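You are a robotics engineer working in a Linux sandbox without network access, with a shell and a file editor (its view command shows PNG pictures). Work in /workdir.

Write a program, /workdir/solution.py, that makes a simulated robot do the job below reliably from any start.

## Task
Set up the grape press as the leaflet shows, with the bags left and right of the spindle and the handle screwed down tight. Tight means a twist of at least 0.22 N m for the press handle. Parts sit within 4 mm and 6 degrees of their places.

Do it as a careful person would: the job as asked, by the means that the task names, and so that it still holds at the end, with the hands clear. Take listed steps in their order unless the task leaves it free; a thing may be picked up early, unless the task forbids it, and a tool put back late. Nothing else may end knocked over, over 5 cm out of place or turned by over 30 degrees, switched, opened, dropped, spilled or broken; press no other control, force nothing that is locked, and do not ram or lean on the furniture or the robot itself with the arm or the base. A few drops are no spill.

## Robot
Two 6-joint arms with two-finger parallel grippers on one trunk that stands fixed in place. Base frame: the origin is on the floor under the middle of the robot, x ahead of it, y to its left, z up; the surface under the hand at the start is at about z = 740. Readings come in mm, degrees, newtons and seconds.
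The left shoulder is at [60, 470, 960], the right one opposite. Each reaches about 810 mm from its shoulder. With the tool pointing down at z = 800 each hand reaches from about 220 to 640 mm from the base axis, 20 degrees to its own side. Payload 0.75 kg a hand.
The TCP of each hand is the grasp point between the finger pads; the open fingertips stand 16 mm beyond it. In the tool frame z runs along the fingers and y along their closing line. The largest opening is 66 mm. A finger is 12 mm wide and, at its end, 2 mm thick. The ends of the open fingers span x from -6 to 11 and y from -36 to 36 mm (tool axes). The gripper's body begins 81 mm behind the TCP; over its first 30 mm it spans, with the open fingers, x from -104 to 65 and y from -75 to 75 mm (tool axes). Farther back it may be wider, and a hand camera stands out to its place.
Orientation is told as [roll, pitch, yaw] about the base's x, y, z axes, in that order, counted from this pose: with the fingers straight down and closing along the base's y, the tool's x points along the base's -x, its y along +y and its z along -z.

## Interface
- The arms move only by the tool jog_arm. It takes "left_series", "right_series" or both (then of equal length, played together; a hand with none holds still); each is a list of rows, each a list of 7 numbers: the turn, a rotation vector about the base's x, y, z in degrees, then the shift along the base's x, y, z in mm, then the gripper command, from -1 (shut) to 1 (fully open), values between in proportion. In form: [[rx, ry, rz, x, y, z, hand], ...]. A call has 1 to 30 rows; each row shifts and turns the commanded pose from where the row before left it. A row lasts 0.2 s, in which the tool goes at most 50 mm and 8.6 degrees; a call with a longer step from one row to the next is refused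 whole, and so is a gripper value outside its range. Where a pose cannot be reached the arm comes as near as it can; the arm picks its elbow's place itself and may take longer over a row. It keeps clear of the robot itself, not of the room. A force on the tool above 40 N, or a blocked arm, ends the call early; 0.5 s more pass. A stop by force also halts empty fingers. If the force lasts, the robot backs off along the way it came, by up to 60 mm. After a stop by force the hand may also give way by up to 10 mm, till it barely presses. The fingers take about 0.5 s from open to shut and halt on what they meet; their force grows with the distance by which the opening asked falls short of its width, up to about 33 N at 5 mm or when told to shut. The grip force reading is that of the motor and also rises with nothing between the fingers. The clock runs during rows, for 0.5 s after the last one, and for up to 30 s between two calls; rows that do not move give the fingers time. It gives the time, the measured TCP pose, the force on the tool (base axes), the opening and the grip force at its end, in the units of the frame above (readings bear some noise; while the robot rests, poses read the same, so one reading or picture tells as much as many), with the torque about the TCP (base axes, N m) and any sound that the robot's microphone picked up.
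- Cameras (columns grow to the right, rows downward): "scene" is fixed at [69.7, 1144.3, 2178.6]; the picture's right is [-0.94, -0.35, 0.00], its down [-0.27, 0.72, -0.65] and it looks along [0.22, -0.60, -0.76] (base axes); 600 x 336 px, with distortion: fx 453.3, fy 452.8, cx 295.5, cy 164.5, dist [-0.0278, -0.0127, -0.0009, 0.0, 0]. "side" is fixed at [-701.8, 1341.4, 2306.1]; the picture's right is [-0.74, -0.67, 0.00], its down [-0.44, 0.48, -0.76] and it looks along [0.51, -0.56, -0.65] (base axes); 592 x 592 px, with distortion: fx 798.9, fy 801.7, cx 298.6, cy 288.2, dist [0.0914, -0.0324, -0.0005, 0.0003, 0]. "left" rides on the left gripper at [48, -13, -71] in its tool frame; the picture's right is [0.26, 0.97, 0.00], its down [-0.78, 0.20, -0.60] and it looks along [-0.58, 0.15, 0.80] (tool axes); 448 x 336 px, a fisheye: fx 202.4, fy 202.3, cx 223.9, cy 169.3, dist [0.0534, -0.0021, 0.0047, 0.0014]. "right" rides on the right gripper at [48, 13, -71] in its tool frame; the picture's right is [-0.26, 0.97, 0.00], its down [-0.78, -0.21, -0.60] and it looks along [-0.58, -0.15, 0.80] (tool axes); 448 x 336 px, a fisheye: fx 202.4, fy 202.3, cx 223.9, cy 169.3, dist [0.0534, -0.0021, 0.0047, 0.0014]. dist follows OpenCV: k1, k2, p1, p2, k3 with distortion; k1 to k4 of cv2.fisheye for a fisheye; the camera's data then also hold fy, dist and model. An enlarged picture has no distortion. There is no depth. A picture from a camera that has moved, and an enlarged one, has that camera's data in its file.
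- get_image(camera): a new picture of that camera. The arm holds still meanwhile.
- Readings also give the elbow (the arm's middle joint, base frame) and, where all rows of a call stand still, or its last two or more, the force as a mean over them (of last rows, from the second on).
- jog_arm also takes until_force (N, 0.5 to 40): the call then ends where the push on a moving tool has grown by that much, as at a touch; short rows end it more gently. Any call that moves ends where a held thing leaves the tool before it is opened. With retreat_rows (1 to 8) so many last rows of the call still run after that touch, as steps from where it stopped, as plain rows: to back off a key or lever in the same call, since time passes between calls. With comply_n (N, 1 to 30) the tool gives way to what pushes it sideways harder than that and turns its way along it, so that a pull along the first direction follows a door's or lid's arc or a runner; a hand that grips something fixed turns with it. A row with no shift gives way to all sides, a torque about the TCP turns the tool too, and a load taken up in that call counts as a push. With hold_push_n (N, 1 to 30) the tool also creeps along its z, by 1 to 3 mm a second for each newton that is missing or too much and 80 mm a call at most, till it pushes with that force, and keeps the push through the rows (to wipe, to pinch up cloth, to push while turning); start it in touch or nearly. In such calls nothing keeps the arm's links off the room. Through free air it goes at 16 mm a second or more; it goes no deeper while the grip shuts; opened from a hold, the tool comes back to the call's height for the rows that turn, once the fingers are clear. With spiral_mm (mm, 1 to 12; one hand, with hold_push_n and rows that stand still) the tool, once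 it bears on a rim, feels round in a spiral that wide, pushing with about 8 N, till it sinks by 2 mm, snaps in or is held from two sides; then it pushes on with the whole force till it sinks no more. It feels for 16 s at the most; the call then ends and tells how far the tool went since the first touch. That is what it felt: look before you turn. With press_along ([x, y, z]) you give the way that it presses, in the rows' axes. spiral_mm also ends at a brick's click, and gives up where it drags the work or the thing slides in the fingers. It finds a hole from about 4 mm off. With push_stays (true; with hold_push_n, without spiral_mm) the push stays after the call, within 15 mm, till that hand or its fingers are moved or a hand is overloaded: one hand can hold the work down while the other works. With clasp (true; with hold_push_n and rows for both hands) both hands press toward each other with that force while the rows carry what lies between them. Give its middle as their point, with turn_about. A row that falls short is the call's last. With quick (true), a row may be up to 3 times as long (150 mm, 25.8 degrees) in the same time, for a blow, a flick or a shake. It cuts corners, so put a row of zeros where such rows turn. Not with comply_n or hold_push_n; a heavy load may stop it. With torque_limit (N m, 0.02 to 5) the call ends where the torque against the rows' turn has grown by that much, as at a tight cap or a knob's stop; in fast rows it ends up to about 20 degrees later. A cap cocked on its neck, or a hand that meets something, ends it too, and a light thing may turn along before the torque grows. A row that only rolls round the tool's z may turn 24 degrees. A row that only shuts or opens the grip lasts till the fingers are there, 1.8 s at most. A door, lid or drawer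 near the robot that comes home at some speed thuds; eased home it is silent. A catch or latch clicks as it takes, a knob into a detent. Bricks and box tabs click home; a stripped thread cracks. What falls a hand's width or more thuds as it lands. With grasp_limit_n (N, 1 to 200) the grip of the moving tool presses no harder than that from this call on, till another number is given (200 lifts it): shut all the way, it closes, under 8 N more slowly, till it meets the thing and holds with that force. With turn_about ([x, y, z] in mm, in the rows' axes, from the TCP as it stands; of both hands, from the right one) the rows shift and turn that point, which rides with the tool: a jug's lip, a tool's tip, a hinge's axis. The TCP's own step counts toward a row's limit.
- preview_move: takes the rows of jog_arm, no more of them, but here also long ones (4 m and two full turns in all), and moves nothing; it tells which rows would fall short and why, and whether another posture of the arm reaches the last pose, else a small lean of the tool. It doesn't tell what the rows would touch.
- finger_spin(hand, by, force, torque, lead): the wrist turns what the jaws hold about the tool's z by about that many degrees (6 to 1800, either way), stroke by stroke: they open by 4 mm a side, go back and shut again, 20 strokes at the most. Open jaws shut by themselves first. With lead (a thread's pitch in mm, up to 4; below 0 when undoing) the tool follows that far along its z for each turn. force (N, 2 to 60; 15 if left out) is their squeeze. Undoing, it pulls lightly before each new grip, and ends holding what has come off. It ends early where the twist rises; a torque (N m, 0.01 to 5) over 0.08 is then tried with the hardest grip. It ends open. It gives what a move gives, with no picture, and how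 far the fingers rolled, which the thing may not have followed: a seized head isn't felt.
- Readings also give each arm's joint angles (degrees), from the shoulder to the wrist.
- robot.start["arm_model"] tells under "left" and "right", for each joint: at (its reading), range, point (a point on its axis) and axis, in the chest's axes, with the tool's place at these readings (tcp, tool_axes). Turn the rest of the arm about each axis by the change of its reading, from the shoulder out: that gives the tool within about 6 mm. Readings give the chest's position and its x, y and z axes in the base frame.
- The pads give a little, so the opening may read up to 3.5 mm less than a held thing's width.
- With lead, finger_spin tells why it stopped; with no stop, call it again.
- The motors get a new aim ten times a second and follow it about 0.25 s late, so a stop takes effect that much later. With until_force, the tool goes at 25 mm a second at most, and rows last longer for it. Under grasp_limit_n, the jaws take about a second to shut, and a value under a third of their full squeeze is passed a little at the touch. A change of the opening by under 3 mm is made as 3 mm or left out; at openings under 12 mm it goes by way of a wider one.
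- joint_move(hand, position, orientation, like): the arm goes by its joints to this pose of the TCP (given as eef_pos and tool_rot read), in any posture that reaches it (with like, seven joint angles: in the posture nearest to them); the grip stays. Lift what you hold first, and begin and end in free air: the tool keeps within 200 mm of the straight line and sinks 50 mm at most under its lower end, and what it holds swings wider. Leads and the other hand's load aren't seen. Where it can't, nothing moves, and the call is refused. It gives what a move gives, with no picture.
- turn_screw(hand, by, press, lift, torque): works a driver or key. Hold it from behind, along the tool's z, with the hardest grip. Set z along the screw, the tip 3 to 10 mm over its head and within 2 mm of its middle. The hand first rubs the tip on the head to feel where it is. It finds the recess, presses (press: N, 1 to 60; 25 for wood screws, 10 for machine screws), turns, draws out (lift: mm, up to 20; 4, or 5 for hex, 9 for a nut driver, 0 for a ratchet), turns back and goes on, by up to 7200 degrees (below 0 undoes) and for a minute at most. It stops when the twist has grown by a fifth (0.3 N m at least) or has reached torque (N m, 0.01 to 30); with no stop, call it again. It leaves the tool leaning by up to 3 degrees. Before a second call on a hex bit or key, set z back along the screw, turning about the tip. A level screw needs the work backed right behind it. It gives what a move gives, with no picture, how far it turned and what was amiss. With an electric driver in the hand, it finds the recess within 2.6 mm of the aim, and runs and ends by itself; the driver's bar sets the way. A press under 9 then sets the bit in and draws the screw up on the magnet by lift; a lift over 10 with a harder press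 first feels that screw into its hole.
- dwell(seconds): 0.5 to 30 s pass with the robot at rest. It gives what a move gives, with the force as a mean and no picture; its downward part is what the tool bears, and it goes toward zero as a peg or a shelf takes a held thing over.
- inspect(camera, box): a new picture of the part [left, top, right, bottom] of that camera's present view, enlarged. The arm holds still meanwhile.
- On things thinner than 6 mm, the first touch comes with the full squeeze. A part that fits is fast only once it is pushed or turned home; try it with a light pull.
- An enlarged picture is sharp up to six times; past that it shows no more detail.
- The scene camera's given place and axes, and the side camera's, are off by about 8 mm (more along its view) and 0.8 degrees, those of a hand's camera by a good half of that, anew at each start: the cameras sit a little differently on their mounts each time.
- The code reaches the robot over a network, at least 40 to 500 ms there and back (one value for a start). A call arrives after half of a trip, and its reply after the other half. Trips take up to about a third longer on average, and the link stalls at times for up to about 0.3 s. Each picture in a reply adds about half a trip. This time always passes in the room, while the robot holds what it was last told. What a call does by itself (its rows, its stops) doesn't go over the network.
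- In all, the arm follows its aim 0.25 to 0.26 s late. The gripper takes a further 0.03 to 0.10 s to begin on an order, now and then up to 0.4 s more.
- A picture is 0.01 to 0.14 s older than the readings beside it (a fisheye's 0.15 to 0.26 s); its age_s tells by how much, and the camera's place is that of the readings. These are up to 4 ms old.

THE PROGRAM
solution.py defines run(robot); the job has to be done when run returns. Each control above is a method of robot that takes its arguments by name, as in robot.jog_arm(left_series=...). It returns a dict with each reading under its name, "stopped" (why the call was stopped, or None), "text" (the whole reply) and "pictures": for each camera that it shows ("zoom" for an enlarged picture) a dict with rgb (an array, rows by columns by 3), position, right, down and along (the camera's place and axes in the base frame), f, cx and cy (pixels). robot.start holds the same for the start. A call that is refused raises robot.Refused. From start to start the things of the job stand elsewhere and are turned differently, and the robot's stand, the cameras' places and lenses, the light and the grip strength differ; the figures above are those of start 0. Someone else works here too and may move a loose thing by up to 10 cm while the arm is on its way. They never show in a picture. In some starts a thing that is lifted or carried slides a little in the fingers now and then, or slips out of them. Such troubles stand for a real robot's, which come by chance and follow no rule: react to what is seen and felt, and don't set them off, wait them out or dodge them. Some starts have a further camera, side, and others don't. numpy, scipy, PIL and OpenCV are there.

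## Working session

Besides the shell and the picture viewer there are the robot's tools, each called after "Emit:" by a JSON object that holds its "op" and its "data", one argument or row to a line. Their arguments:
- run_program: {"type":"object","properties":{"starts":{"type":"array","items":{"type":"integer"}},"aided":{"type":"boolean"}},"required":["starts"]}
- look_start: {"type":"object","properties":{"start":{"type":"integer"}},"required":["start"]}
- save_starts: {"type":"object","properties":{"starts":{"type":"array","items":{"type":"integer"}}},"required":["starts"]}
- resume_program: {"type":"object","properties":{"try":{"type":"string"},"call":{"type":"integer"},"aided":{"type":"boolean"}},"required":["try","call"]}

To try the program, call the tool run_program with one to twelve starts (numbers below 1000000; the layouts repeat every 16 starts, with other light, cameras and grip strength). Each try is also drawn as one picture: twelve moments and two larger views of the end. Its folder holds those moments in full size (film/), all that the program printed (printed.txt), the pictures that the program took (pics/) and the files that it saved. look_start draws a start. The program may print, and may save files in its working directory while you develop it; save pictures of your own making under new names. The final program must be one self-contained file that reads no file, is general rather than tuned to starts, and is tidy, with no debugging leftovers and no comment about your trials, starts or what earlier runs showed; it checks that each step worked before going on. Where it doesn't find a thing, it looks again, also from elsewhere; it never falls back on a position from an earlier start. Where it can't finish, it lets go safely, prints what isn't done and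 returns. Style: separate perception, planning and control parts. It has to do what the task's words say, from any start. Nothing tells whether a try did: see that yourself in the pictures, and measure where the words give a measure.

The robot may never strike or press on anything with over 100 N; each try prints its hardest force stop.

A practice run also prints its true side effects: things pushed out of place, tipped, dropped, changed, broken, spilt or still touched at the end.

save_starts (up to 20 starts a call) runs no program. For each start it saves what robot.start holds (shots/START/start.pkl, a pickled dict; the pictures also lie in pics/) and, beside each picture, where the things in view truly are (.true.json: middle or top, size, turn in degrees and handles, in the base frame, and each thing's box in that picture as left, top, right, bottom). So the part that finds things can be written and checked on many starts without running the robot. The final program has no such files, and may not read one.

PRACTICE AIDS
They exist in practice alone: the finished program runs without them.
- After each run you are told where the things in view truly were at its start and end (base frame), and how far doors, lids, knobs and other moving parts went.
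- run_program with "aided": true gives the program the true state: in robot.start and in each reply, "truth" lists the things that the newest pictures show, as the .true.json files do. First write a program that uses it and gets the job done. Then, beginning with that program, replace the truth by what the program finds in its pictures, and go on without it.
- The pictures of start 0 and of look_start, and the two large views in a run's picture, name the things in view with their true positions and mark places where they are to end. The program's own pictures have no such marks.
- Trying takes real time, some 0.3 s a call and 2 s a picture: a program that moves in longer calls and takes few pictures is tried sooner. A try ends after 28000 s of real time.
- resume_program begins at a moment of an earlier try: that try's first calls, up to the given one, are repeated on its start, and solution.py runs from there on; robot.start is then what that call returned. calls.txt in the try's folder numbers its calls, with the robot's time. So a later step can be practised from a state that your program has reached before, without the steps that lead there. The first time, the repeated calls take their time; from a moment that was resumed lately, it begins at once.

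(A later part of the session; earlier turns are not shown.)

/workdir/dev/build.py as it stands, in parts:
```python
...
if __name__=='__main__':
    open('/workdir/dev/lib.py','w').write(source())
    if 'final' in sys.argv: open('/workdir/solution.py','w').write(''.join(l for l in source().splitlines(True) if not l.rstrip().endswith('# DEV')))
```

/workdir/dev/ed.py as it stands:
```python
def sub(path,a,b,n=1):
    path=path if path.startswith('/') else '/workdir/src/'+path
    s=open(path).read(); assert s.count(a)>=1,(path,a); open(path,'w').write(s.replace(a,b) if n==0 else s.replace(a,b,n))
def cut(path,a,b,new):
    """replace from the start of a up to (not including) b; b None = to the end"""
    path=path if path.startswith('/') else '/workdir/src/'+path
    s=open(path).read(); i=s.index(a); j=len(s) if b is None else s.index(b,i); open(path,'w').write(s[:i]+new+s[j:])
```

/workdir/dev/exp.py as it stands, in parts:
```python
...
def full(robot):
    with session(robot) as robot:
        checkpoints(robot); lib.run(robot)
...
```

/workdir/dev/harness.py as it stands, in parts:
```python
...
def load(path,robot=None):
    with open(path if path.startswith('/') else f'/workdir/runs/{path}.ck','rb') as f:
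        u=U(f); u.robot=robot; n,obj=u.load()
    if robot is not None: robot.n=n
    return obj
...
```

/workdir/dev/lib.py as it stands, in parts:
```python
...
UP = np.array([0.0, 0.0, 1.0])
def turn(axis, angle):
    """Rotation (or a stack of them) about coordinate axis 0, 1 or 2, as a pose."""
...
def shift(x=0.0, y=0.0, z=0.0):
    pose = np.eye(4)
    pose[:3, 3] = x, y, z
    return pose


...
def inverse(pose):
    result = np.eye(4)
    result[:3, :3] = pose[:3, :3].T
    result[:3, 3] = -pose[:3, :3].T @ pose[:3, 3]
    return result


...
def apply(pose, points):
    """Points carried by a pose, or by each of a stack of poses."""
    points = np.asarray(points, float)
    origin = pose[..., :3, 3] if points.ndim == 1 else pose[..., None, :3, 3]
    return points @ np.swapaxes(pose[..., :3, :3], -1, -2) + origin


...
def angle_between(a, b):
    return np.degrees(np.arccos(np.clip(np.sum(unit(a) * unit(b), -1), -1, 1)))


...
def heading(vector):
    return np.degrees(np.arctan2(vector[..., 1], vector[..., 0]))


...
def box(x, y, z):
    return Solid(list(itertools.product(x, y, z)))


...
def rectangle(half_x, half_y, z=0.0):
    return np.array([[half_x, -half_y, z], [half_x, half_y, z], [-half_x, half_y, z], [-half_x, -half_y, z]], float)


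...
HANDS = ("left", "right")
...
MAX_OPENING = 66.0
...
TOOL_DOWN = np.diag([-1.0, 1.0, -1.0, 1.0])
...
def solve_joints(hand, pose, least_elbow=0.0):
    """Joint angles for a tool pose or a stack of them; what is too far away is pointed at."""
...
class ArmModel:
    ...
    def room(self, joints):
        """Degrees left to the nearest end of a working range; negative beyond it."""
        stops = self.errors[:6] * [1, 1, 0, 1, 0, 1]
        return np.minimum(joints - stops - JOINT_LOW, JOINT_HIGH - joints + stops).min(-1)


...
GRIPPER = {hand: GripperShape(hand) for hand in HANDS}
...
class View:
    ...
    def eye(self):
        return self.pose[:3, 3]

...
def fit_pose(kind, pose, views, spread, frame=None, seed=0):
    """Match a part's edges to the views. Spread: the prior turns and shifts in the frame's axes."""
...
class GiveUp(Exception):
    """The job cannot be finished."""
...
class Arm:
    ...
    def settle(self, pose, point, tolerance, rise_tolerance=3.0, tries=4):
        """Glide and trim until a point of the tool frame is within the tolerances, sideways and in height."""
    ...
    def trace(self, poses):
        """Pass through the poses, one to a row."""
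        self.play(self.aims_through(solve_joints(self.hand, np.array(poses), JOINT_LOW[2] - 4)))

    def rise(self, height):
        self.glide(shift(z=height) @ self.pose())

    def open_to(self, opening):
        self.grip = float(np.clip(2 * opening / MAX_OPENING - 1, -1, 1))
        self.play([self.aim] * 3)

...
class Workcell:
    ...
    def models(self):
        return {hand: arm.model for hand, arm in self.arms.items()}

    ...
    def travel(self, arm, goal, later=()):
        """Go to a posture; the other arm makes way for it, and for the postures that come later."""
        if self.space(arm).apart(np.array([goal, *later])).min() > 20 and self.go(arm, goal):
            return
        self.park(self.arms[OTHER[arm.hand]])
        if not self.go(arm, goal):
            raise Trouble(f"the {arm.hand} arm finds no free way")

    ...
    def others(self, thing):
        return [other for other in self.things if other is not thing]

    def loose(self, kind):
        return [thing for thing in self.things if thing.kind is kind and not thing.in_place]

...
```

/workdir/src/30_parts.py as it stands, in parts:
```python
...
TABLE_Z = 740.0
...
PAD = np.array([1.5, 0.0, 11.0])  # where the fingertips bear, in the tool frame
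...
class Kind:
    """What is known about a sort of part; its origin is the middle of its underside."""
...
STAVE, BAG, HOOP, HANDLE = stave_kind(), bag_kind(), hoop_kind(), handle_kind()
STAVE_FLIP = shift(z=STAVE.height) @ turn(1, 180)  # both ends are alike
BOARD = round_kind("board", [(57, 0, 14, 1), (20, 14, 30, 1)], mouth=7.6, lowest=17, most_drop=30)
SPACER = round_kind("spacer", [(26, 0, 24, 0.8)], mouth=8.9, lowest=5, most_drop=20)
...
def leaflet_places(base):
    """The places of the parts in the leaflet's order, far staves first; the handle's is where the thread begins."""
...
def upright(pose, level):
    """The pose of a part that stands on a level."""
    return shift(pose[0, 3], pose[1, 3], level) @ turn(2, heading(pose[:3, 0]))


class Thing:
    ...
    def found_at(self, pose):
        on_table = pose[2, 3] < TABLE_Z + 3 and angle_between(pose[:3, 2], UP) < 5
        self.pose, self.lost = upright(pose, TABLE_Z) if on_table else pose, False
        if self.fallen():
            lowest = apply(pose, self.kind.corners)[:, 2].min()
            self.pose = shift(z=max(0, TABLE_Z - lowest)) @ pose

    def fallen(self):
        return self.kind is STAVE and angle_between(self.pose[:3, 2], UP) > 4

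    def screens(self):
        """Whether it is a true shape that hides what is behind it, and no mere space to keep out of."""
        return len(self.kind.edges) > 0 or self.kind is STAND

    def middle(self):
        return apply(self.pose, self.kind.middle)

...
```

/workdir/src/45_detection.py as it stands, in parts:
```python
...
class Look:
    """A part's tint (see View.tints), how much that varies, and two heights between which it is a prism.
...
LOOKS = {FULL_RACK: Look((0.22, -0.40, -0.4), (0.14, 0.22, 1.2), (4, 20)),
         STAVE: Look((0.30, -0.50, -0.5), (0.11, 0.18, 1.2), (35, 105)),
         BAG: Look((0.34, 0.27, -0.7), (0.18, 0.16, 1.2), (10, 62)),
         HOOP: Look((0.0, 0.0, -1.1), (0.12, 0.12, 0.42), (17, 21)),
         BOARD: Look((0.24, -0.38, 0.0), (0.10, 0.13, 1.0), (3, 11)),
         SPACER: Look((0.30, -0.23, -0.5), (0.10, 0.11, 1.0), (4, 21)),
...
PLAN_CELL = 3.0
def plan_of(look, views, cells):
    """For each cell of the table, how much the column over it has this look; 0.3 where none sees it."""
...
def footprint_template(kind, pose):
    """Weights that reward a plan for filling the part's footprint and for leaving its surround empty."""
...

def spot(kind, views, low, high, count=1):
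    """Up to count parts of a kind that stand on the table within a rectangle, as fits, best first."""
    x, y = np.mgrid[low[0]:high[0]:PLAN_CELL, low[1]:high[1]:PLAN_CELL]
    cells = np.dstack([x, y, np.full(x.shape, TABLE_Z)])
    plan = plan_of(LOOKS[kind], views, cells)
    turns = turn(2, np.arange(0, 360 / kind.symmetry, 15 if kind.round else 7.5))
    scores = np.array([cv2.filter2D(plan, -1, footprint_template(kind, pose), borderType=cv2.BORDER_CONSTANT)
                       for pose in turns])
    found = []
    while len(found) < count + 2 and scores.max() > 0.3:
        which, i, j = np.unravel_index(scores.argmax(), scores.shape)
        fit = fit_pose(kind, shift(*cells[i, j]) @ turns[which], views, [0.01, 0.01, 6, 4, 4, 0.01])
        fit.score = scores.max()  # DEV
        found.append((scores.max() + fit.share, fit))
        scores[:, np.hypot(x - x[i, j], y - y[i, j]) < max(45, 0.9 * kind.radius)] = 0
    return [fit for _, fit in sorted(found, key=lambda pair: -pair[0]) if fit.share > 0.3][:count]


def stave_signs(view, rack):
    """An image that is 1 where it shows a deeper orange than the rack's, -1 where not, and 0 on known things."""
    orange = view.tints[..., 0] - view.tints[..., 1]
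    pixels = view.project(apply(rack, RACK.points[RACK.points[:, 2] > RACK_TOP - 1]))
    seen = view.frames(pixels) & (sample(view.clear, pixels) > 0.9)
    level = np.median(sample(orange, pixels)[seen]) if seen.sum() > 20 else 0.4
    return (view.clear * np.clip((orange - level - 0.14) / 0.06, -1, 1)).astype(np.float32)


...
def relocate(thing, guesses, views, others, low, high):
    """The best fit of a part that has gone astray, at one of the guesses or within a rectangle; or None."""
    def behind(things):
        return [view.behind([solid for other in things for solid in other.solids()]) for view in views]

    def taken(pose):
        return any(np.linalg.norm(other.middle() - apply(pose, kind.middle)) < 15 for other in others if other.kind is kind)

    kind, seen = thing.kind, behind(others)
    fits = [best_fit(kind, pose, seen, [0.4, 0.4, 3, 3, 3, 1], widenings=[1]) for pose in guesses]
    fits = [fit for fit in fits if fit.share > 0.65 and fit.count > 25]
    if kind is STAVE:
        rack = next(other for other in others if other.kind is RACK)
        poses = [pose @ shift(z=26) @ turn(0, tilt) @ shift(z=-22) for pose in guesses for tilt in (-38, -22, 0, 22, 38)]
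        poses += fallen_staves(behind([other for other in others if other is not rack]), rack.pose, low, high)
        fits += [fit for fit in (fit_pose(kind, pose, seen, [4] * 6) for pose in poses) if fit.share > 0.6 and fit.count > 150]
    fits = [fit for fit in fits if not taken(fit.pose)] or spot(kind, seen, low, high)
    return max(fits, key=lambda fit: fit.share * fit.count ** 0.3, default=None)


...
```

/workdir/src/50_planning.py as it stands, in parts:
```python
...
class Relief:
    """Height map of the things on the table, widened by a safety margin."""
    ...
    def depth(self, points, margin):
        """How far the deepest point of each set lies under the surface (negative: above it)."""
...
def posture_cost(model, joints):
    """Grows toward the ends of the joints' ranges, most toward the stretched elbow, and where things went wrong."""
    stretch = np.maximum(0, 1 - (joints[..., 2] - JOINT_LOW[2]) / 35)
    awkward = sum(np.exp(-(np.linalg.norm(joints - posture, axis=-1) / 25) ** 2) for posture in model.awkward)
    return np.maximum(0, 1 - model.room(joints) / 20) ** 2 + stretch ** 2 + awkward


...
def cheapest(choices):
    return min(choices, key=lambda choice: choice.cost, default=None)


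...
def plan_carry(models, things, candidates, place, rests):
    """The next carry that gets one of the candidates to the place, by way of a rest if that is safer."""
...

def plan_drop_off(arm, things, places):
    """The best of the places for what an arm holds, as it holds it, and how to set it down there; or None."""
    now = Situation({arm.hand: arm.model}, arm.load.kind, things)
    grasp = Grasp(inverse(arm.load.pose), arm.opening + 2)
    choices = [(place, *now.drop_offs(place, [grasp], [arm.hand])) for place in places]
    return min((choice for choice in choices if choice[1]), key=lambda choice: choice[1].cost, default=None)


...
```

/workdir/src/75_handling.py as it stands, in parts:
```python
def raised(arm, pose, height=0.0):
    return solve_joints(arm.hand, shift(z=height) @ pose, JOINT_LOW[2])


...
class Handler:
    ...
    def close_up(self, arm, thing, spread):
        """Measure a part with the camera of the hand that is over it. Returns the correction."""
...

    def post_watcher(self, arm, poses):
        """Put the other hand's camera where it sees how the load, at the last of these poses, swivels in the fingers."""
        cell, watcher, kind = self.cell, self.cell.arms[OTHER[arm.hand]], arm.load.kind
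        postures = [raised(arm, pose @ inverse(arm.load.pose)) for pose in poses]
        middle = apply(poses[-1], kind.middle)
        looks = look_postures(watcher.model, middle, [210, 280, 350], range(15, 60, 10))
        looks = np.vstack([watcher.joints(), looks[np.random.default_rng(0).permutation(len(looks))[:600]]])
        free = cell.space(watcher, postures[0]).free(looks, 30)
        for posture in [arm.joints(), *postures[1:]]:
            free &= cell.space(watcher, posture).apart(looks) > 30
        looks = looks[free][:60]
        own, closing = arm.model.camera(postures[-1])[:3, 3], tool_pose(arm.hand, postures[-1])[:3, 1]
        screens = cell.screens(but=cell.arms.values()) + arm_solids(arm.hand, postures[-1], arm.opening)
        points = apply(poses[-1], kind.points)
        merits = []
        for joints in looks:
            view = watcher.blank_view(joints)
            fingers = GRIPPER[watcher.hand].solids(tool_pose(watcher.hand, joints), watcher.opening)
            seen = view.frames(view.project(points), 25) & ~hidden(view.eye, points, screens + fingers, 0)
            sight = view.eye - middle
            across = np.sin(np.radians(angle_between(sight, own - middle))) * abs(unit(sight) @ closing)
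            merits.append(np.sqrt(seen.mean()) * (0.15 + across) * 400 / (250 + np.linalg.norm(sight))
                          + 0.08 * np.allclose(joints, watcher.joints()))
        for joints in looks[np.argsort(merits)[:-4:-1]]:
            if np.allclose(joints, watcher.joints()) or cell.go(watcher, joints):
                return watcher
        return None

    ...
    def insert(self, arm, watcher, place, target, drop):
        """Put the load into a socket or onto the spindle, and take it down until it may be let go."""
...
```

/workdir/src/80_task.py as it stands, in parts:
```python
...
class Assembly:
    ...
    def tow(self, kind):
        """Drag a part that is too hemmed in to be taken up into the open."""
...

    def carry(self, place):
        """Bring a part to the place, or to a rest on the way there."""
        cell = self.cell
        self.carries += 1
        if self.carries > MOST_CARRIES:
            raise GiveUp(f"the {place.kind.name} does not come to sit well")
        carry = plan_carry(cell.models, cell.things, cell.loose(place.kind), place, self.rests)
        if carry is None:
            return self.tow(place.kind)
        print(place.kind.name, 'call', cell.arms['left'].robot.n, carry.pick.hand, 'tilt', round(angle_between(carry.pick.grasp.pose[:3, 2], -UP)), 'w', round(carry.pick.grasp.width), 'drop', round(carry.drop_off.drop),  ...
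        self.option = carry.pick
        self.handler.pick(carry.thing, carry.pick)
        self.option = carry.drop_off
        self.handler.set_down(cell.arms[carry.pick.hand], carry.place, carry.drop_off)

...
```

View /workdir/view/lying.png

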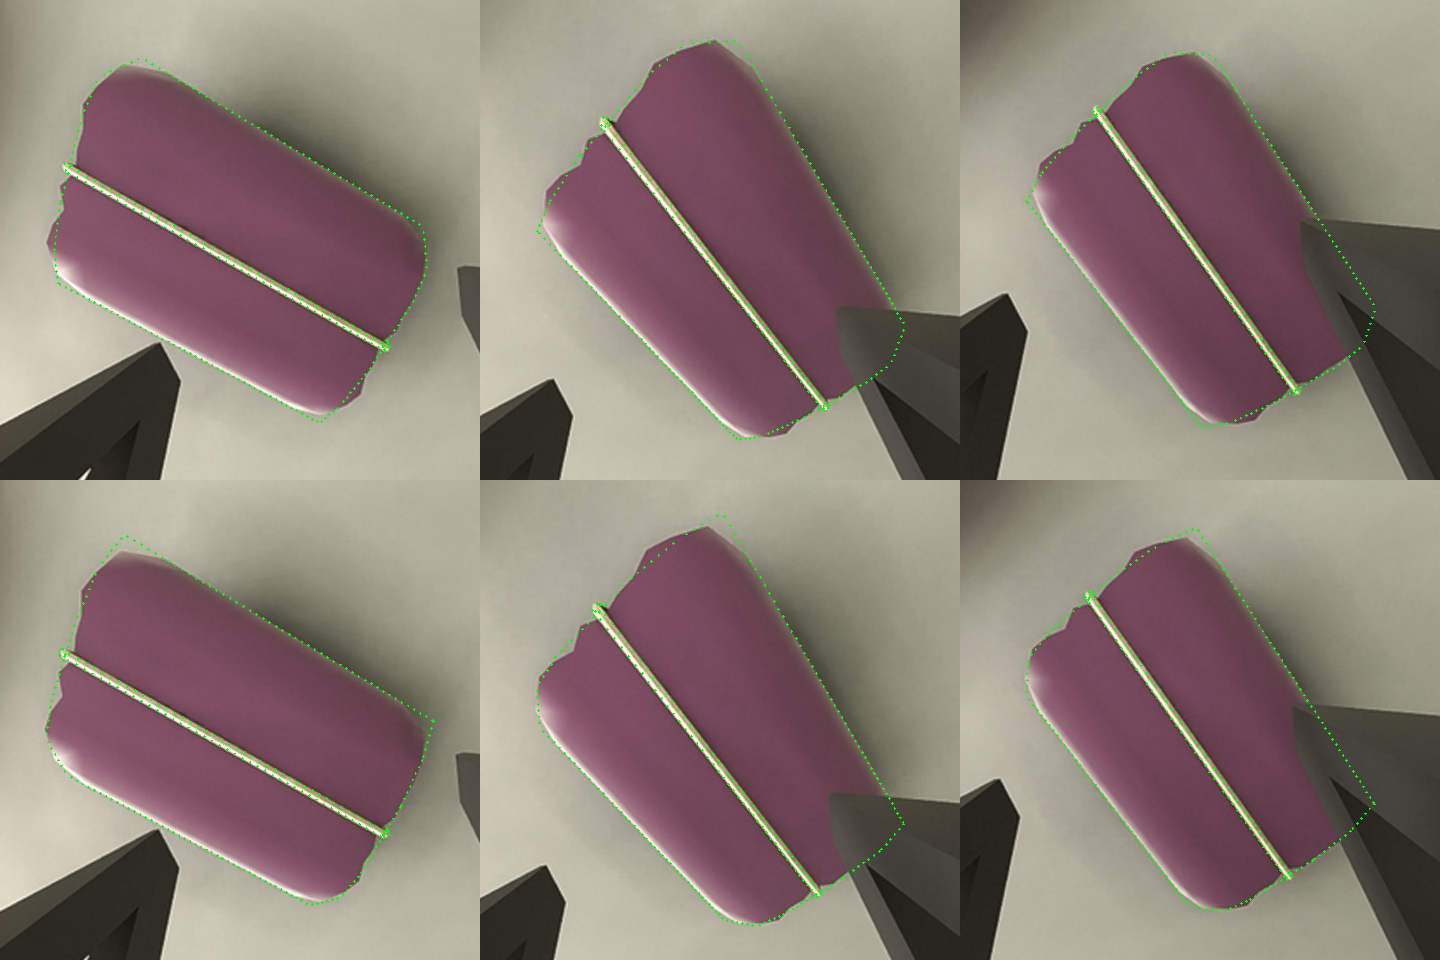

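```bash
cd /workdir; mkdir -p /tmp/src_pre && cp src/*.py /tmp/src_pre/; cat > /tmp/e3.py <<'E'
import sys; sys.path.insert(0,'/workdir/dev')
from ed import *
sub('30_parts.py','''STAVE_FLIP = shift(z=STAVE.height) @ turn(1, 180)  # both ends are alike
''','''STAVE_FLIP, BAG_FLIP = (shift(z=kind.height) @ turn(0, 180) for kind in (STAVE, BAG))  # both ends are alike
BAG_LIES = [shift(x=35, z=23) @ turn(1, -90) @ turn(2, yaw) for yaw in (0, 180)]  # on its flat side and on its back
LYING_BAG = Kind("lying bag", [box((-35, 35), (-50, 50), (0, 46))], symmetry=2)
'''.replace("STAVE_FLIP, BAG_FLIP = (shift(z=kind.height) @ turn(0, 180) for kind in (STAVE, BAG))","STAVE_FLIP, BAG_FLIP = shift(z=STAVE.height) @ turn(1, 180), shift(z=BAG.height) @ turn(0, 180)"))
sub('30_parts.py','''        return self.kind is STAVE and angle_between(self.pose[:3, 2], UP) > 4
''','''        return angle_between(self.pose[:3, 2], UP) > {STAVE: 4, BAG: 60}.get(self.kind, 180)
''')
sub('45_detection.py','''         HOOP: Look(''','''         LYING_BAG: Look((0.34, 0.27, -0.7), (0.18, 0.16, 1.2), (15, 30)),
         HOOP: Look(''')
cut('45_detection.py','def spot(kind','def stave_signs','''def blobs(kind, views, low, high, count):
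    """Scores and rough poses of up to count patches of the table, within a rectangle, that look like a part."""
    x, y = np.mgrid[low[0]:high[0]:PLAN_CELL, low[1]:high[1]:PLAN_CELL]
    cells = np.dstack([x, y, np.full(x.shape, TABLE_Z)])
    plan = plan_of(LOOKS[kind], views, cells)
    turns = turn(2, np.arange(0, 360 / kind.symmetry, 15 if kind.round else 7.5))
    scores = np.array([cv2.filter2D(plan, -1, footprint_template(kind, pose), borderType=cv2.BORDER_CONSTANT)
                       for pose in turns])
    found = []
    while len(found) < count and scores.max() > 0.3:
        which, i, j = np.unravel_index(scores.argmax(), scores.shape)
        found.append((scores.max(), shift(*cells[i, j]) @ turns[which]))
        scores[:, np.hypot(x - x[i, j], y - y[i, j]) < max(45, 0.9 * kind.radius)] = 0
    return found


def spot(kind, views, low, high, count=1):
    """Up to count parts of a kind that stand on the table within a rectangle, as fits, best first."""
    found = [(score, fit_pose(kind, pose, views, [0.01, 0.01, 6, 4, 4, 0.01]))
             for score, pose in blobs(kind, views, low, high, count + 2)]
    for score, fit in found: fit.score = score  # DEV
    found.sort(key=lambda pair: -pair[0] - pair[1].share)
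    return [fit for _, fit in found if fit.share > 0.3][:count]


def lying_bags(views, low, high):
    """Fits of a bag that has toppled within a rectangle."""
    fits = [fit_pose(BAG, pose @ lie, views, [2, 2, 10, 6, 6, 1.5], pose @ shift(*LYING_BAG.middle))
            for _, pose in blobs(LYING_BAG, views, low, high, 2) for lie in BAG_LIES]
    return [fit for fit in fits if fit.share > 0.5]


''')
sub('45_detection.py','''    fits = [fit for fit in fits if not taken(fit.pose)] or spot(kind, seen, low, high)
''','''    fits = [fit for fit in fits if not taken(fit.pose)]
    fits = fits or spot(kind, seen, low, high) + (lying_bags(seen, low, high) if kind is BAG else [])
''')
sub('50_planning.py','''def plan_drop_off(''','''class Righting:
    """A way to stand a lying bag up: two fingertips bear on it near one end and roll it over that end's lower edge."""
    OPENING, TIP = 26.0, np.array([1.5, 0.0, 16.0])
    INSET, PRESS, LAST = 12.0, 6.0, 80.0  # the tips' distance from the end, how deep they are aimed, and the last angle

    def __init__(self, hand, end, tilt, roll):
        self.hand, self.end, self.tilt, self.roll = hand, end, tilt, roll

    def edge(self, pose):
        """The frame on that edge, with x pointing away from the bag."""
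        return shift(z=-LYING_BAG.height / 2) @ shift(*(pose @ self.end)[:3, 3]) @ turn(2, heading(-(pose @ self.end)[:3, 2]))

    def tipped(self, pose, angle):
        return self.edge(pose) @ turn(1, angle) @ inverse(self.edge(pose)) @ pose @ self.end

    def tool(self, pose, angle, off):
        """The tool's pose when the bag has tipped by an angle, with the tips so far off the cloth."""
        corner = 5.5 * abs(np.sin(np.radians(angle - self.tilt)))
        tip = apply(turn(1, angle), [-self.INSET, 0, LYING_BAG.height - 1 + corner + off])
        return self.edge(pose) @ shift(*tip) @ turn(1, self.tilt) @ TOOL_DOWN @ turn(2, self.roll) @ shift(*-self.TIP)

    def path(self, pose):
        steps = [(0, off) for off in np.linspace(4, -self.PRESS, 4)]
        steps += [(share * self.LAST, self.PRESS * (share ** 3 - 1)) for share in np.linspace(0, 1, 18)]
        return np.array([self.tool(pose, *step) for step in steps + [(self.LAST, off) for off in (4, 9, 15)]])


def plan_righting(models, things, bag):
    """The best way to stand a lying bag up, or None."""
    relief, ways = Relief([thing for thing in things if thing is not bag]), []
    for hand, end, tilt, roll in itertools.product(HANDS, (np.eye(4), BAG_FLIP), range(0, 50, 8), (0, 180)):
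        way = Righting(hand, end, tilt, roll)
        tools = way.path(bag.pose)
        joints = solve_joints(hand, np.vstack([tools, shift(z=70) @ tools[[0, -1]]]))
        points = np.vstack(apply(tools, GRIPPER[hand].points(way.OPENING)))
        standing = apply(way.tipped(bag.pose, 90), BAG.points)
        if (models[hand].room(joints).min() > 0 and np.ptp(joints, axis=0).max() < 90
                and relief.depth(points, 3) < -3 and relief.depth(standing, 1.5) < 8):
            crowded = relief.depth(points, 12) > -3 or relief.depth(standing, 15) > 8
            way.cost = posture_cost(models[hand], joints).max() + 0.02 * abs(tilt - 24) + crowded
            ways.append(way)
    return cheapest(ways)


def plan_drop_off(''')
sub('75_handling.py','''    def post_watcher(''','''    def stand_up(self, bag, way):
        """Roll a lying bag onto one of its ends; it has to be looked for afterwards."""
        cell, arm, bag.lost = self.cell, self.cell.arms[way.hand], True
        cell.travel(arm, raised(arm, way.tool(bag.pose, 0, 50)), [raised(arm, way.tool(bag.pose, way.LAST, 0))])
        arm.open_to(MAX_OPENING)
        for off in (40, 25):
            self.close_up(arm, bag, [0.4, 0.4, 3, 4, 4, 1.5])
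            arm.settle(way.tool(bag.pose, 0, off), PAD, 2.0)
        arm.open_to(way.OPENING)
        arm.settle(way.tool(bag.pose, 0, 7), PAD, 1.2, 2.0)
        arm.trace(way.path(bag.pose))
        bag.pose = upright(way.tipped(bag.pose, 90), TABLE_Z)
        arm.rise(70)

    def post_watcher(''')
sub('80_task.py','''        carry = plan_carry(cell.models, cell.things, cell.loose(place.kind), place, self.rests)
        if carry is None:
            return self.tow(place.kind)
''','''        toppled = [bag for bag in cell.loose(place.kind) if bag.kind is BAG and bag.fallen()]
        candidates = [thing for thing in cell.loose(place.kind) if thing not in toppled]
        carry = plan_carry(cell.models, cell.things, candidates, place, self.rests)
        if carry is None:
            return self.stand_up(toppled[0]) if toppled else self.tow(place.kind)
''')
sub('80_task.py','''    def carry(self, place):''','''    def stand_up(self, bag):
        self.option, way = None, plan_righting(self.cell.models, self.cell.things, bag)
        if way is None:
            raise GiveUp("no hand can stand the toppled bag up")
        print('righting call', self.cell.arms['left'].robot.n, way.hand, 'tilt', way.tilt, 'roll', way.roll, 'cost %.1f' % way.cost, 'back' if bag.pose[2, 0] < 0 else 'flat', bag.middle().round(), round(heading(way.edge(bag.pose)[:, 0])))  # DEV
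        self.handler.stand_up(bag, way)

    def carry(self, place):''')
E
python3 /tmp/e3.py; python3 dev/build.py; cat > /tmp/l4.py <<'E'
import sys; sys.path.insert(0,'/workdir/dev')
from exp import *
V={d['n']:d['view'] for d in H.views('045_start175',only=range(257,400))}
c=H.load('045_start175/survey'); print([(t.kind.name,t.middle().round()) for t in c.loose(BAG)])
bags=sorted(c.loose(BAG),key=lambda t:t.pose[0,3]); bags[0].pose=leaflet_places(c.base)[0].pose; b=bags[1]
for n in (271,288,322,338,342,358,374):
    t=time.time(); last=np.array([610,-290]); f=relocate(b,[b.pose],[V[n]],[o for o in c.others(b) if o.screens()],last-180,last+180)
    print(n,round(f.share,2),f.count,apply(f.pose,BAG.middle).round(1),f.pose[2,:3].round(2),round(heading(f.pose[:3,2])),round(time.time()-t,1))
b.found_at(f.pose); t=time.time(); w=plan_righting(c.models,c.things,b); print(w and (w.hand,w.tilt,w.roll,w.cost,w.edge(b.pose).round(1)),time.time()-t)
E
python3 /tmp/l4.py
```

```text
[('bag', array([ 655., -293.,  775.])), ('bag', array([ 442., -330.,  775.]))]
271 0.77 148 [ 576.5 -313.1  761.9] [-1.    0.01 -0.02] -2 0.4
288 0.64 209 [ 577.5 -319.9  762.1] [ 1.   -0.01  0.03] 178 0.5
322 0.83 216 [ 575.4 -314.8  761.4] [-1.   -0.01  0.03] 178 0.5
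338 0.68 177 [ 577.8 -313.2  761.3] [-1.   -0.   -0.03] 180 0.4
342 0.66 217 [ 578.  -303.5  762.2] [1.   0.01 0.01] 178 0.4
358 0.75 208 [ 576.2 -314.9  761.4] [-1.   -0.01 -0.  ] 178 0.3
374 0.62 206 [ 578.2 -306.5  762.3] [1.   0.01 0.  ] 178 0.5
('right', 16, 180, np.float64(0.28164688412727046), array([[  -1. ,   -0. ,    0. ,  543.2],
       [   0. ,   -1. ,    0. , -305.1],
       [   0. ,    0. ,    1. ,  740.7],
       [   0. ,    0. ,    0. ,    1. ]])) 0.16753149032592773
```

```bash
cd /workdir; cat /tmp/l4.py; diff -r /tmp/src_pre src
```

```text
import sys; sys.path.insert(0,'/workdir/dev')
from exp import *
V={d['n']:d['view'] for d in H.views('045_start175',only=range(257,400))}
c=H.load('045_start175/survey'); print([(t.kind.name,t.middle().round()) for t in c.loose(BAG)])
bags=sorted(c.loose(BAG),key=lambda t:t.pose[0,3]); bags[0].pose=leaflet_places(c.base)[0].pose; b=bags[1]
for n in (271,288,322,338,342,358,374):
    t=time.time(); last=np.array([610,-290]); f=relocate(b,[b.pose],[V[n]],[o for o in c.others(b) if o.screens()],last-180,last+180)
    print(n,round(f.share,2),f.count,apply(f.pose,BAG.middle).round(1),f.pose[2,:3].round(2),round(heading(f.pose[:3,2])),round(time.time()-t,1))
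b.found_at(f.pose); t=time.time(); w=plan_righting(c.models,c.things,b); print(w and (w.hand,w.tilt,w.roll,w.cost,w.edge(b.pose).round(1)),time.time()-t)
diff -r /tmp/src_pre/30_parts.py src/30_parts.py
160c160,162
< STAVE_FLIP = shift(z=STAVE.height) @ turn(1, 180)  # both ends are alike
---
> STAVE_FLIP, BAG_FLIP = shift(z=STAVE.height) @ turn(1, 180), shift(z=BAG.height) @ turn(0, 180)  # both ends are alike
> BAG_LIES = [shift(x=35, z=23) @ turn(1, -90) @ turn(2, yaw) for yaw in (0, 180)]  # on its flat side and on its back
> LYING_BAG = Kind("lying bag", [box((-35, 35), (-50, 50), (0, 46))], symmetry=2)
225c227
<         return self.kind is STAVE and angle_between(self.pose[:3, 2], UP) > 4
---
>         return angle_between(self.pose[:3, 2], UP) > {STAVE: 4, BAG: 60}.get(self.kind, 180)
diff -r /tmp/src_pre/45_detection.py src/45_detection.py
34a35
>          LYING_BAG: Look((0.34, 0.27, -0.7), (0.18, 0.16, 1.2), (15, 30)),
66,67c67,68
< def spot(kind, views, low, high, count=1):
<     """Up to count parts of a kind that stand on the table within a rectangle, as fits, best first."""
---
> def blobs(kind, views, low, high, count):
>     """Scores and rough poses of up to count patches of the table, within a rectangle, that look like a part."""
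75c76
<     while len(found) < count + 2 and scores.max() > 0.3:
---
>     while len(found) < count and scores.max() > 0.3:
77,79c78
<         fit = fit_pose(kind, shift(*cells[i, j]) @ turns[which], views, [0.01, 0.01, 6, 4, 4, 0.01])
<         fit.score = scores.max()  # DEV
<         found.append((scores.max() + fit.share, fit))
---
>         found.append((scores.max(), shift(*cells[i, j]) @ turns[which]))
81c80,96
<     return [fit for _, fit in sorted(found, key=lambda pair: -pair[0]) if fit.share > 0.3][:count]
---
>     return found
> 
> 
> def spot(kind, views, low, high, count=1):
>     """Up to count parts of a kind that stand on the table within a rectangle, as fits, best first."""
>     found = [(score, fit_pose(kind, pose, views, [0.01, 0.01, 6, 4, 4, 0.01]))
>              for score, pose in blobs(kind, views, low, high, count + 2)]
>     for score, fit in found: fit.score = score  # DEV
>     found.sort(key=lambda pair: -pair[0] - pair[1].share)
>     return [fit for _, fit in found if fit.share > 0.3][:count]
> 
> 
> def lying_bags(views, low, high):
>     """Fits of a bag that has toppled within a rectangle."""
>     fits = [fit_pose(BAG, pose @ lie, views, [2, 2, 10, 6, 6, 1.5], pose @ shift(*LYING_BAG.middle))
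>             for _, pose in blobs(LYING_BAG, views, low, high, 2) for lie in BAG_LIES]
>     return [fit for fit in fits if fit.share > 0.5]
138c153,154
<     fits = [fit for fit in fits if not taken(fit.pose)] or spot(kind, seen, low, high)
---
>     fits = [fit for fit in fits if not taken(fit.pose)]
>     fits = fits or spot(kind, seen, low, high) + (lying_bags(seen, low, high) if kind is BAG else [])
diff -r /tmp/src_pre/50_planning.py src/50_planning.py
297a298,341
> class Righting:
>     """A way to stand a lying bag up: two fingertips bear on it near one end and roll it over that end's lower edge."""
>     OPENING, TIP = 26.0, np.array([1.5, 0.0, 16.0])
>     INSET, PRESS, LAST = 12.0, 6.0, 80.0  # the tips' distance from the end, how deep they are aimed, and the last angle
> 
>     def __init__(self, hand, end, tilt, roll):
>         self.hand, self.end, self.tilt, self.roll = hand, end, tilt, roll
> 
>     def edge(self, pose):
>         """The frame on that edge, with x pointing away from the bag."""
>         return shift(z=-LYING_BAG.height / 2) @ shift(*(pose @ self.end)[:3, 3]) @ turn(2, heading(-(pose @ self.end)[:3, 2]))
> 
>     def tipped(self, pose, angle):
>         return self.edge(pose) @ turn(1, angle) @ inverse(self.edge(pose)) @ pose @ self.end
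> 
>     def tool(self, pose, angle, off):
>         """The tool's pose when the bag has tipped by an angle, with the tips so far off the cloth."""
>         corner = 5.5 * abs(np.sin(np.radians(angle - self.tilt)))
>         tip = apply(turn(1, angle), [-self.INSET, 0, LYING_BAG.height - 1 + corner + off])
>         return self.edge(pose) @ shift(*tip) @ turn(1, self.tilt) @ TOOL_DOWN @ turn(2, self.roll) @ shift(*-self.TIP)
> 
>     def path(self, pose):
>         steps = [(0, off) for off in np.linspace(4, -self.PRESS, 4)]
>         steps += [(share * self.LAST, self.PRESS * (share ** 3 - 1)) for share in np.linspace(0, 1, 18)]
>         return np.array([self.tool(pose, *step) for step in steps + [(self.LAST, off) for off in (4, 9, 15)]])
> 
> 
> def plan_righting(models, things, bag):
>     """The best way to stand a lying bag up, or None."""
>     relief, ways = Relief([thing for thing in things if thing is not bag]), []
>     for hand, end, tilt, roll in itertools.product(HANDS, (np.eye(4), BAG_FLIP), range(0, 50, 8), (0, 180)):
>         way = Righting(hand, end, tilt, roll)
>         tools = way.path(bag.pose)
>         joints = solve_joints(hand, np.vstack([tools, shift(z=70) @ tools[[0, -1]]]))
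>         points = np.vstack(apply(tools, GRIPPER[hand].points(way.OPENING)))
>         standing = apply(way.tipped(bag.pose, 90), BAG.points)
>         if (models[hand].room(joints).min() > 0 and np.ptp(joints, axis=0).max() < 90
>                 and relief.depth(points, 3) < -3 and relief.depth(standing, 1.5) < 8):
>             crowded = relief.depth(points, 12) > -3 or relief.depth(standing, 15) > 8
>             way.cost = posture_cost(models[hand], joints).max() + 0.02 * abs(tilt - 24) + crowded
>             ways.append(way)
>     return cheapest(ways)
> 
> 
diff -r /tmp/src_pre/75_handling.py src/75_handling.py
88a89,102
>     def stand_up(self, bag, way):
>         """Roll a lying bag onto one of its ends; it has to be looked for afterwards."""
>         cell, arm, bag.lost = self.cell, self.cell.arms[way.hand], True
>         cell.travel(arm, raised(arm, way.tool(bag.pose, 0, 50)), [raised(arm, way.tool(bag.pose, way.LAST, 0))])
>         arm.open_to(MAX_OPENING)
>         for off in (40, 25):
>             self.close_up(arm, bag, [0.4, 0.4, 3, 4, 4, 1.5])
>             arm.settle(way.tool(bag.pose, 0, off), PAD, 2.0)
>         arm.open_to(way.OPENING)
>         arm.settle(way.tool(bag.pose, 0, 7), PAD, 1.2, 2.0)
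>         arm.trace(way.path(bag.pose))
>         bag.pose = upright(way.tipped(bag.pose, 90), TABLE_Z)
>         arm.rise(70)
> 
diff -r /tmp/src_pre/80_task.py src/80_task.py
54a55,61
>     def stand_up(self, bag):
>         self.option, way = None, plan_righting(self.cell.models, self.cell.things, bag)
>         if way is None:
>             raise GiveUp("no hand can stand the toppled bag up")
>         print('righting call', self.cell.arms['left'].robot.n, way.hand, 'tilt', way.tilt, 'roll', way.roll, 'cost %.1f' % way.cost, 'back' if bag.pose[2, 0] < 0 else 'flat', bag.middle().round(), round(heading(way.edge(bag.pose)[:, 0])))  # DEV
>         self.handler.stand_up(bag, way)
> 
61c68,70
<         carry = plan_carry(cell.models, cell.things, cell.loose(place.kind), place, self.rests)
---
>         toppled = [bag for bag in cell.loose(place.kind) if bag.kind is BAG and bag.fallen()]
>         candidates = [thing for thing in cell.loose(place.kind) if thing not in toppled]
>         carry = plan_carry(cell.models, cell.things, candidates, place, self.rests)
63c72
<             return self.tow(place.kind)
---
>             return self.stand_up(toppled[0]) if toppled else self.tow(place.kind)
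```

```bash
cd /workdir; cat dev/exp.py; cat solution.py
```

```text
from lib import *
import lib, harness as H, traceback, time, os, re, sys, contextlib
def start_number(): return int(re.search(r'start(\d+)',os.getcwd()).group(1))
def truth(robot,word):
    print('   TRUTH',[(t['name'],t['centre'],t['yaw'],t.get('tilt')) for t in robot.truth or [] if word in t['name']])
@contextlib.contextmanager
def session(robot,tail=2):
    """logs go to log.txt; only the last lines are printed"""
    out=sys.stdout; sys.stdout=open('log.txt','w',buffering=1)
    try: yield H.Proxy(robot)
    except Exception: traceback.print_exc(file=sys.stdout)
    finally:
        H.dump(); sys.stdout.close(); sys.stdout=out
        print(''.join(l[:160].rstrip()+'\n' for l in open('log.txt').readlines()[::-1][:tail][::-1]))
def begin(robot):
    c=Workcell(robot); c.wake(); c.calibrate_arms(); print('base',c.base[:3,3].round(1)); c.survey(); H.save('survey',robot,c); return c
def parts(robot,c,indices):
    a=Assembly(c); places=leaflet_places(c.base)
    for i in indices:
        print('==',i)
        a.install(places[i],lambda:a.rests(places[i].kind,places[i+1:]))
        H.save(f'done{i}',robot,c)
    return a
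def checkpoints(robot):
    lib.CHECKPOINT=lambda name,a: H.save(name,robot,a)
def full(robot):
    with session(robot) as robot:
        checkpoints(robot); lib.run(robot)
def resume(robot,path,fix=None):
    with session(robot) as robot:
        checkpoints(robot); a=H.load(path,robot)
        if isinstance(a,Workcell):
            c=a; a=Assembly(c); a.done=[t for t in c.things if t.in_place]
        a.carries,a.failures,a.option=0,0,None
        if not hasattr(a.cell,'vacated'): a.cell.vacated=[]
        for arm in a.cell.arms.values():
            arm.model.awkward=[]; arm.synchronised=getattr(arm,'synchronised',True)
        if fix: fix(a)
        try: a.build(); print('The press is set up.')
        except (Trouble,GiveUp) as e: print('Not done',e)
        a.cell.persist(a.withdraw)
def late(robot,run,ck,call,fix=None):
    """resume at a call after a checkpoint: the last installed thing is taken from the last fit before it"""
    def patch(a):
        u=H.U(open(f'/workdir/runs/{run}/fits.pk','rb')); u.robot=None
        a.done[-1].pose=[f for f in u.load() if f['n']<=call and f['kind'] is a.done[-1].kind][-1]['fit']
        for arm in a.cell.arms.values():
            arm.robot.n=call; arm.take_readings(robot.start); arm.aim=arm.resting_aim(); arm.synchronised=False; arm.trim[:]=0
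            arm.grip=2*arm.opening/66-1
        truth(arm.robot,'bag')
        if fix: fix(a)
    resume(robot,f'{run}/{ck}',patch)
import sys; sys.path.insert(0,'/workdir/dev')
from exp import *
def run(robot):
    H.CAP[0]=1300; n=start_number()
    with session(robot,tail=1) as robot:
        c=begin(robot); a=Assembly(c)
        for i in range(2):
            place=a.places_left()[0]; side=3.6*(1 if (n>>i)&1 else -1)
            if i==1 or n%3==0:
                wrong=Place(BAG,place.pose@shift(-1.5,side),20,aside=20)
                try: a.carry(wrong)
                except Trouble as e: print('Trouble',e); c.recover()
            a.done.append(c.persist(a.try_to_install,attempts=6)); a.carries=a.failures=0
        c.persist(a.withdraw)
```

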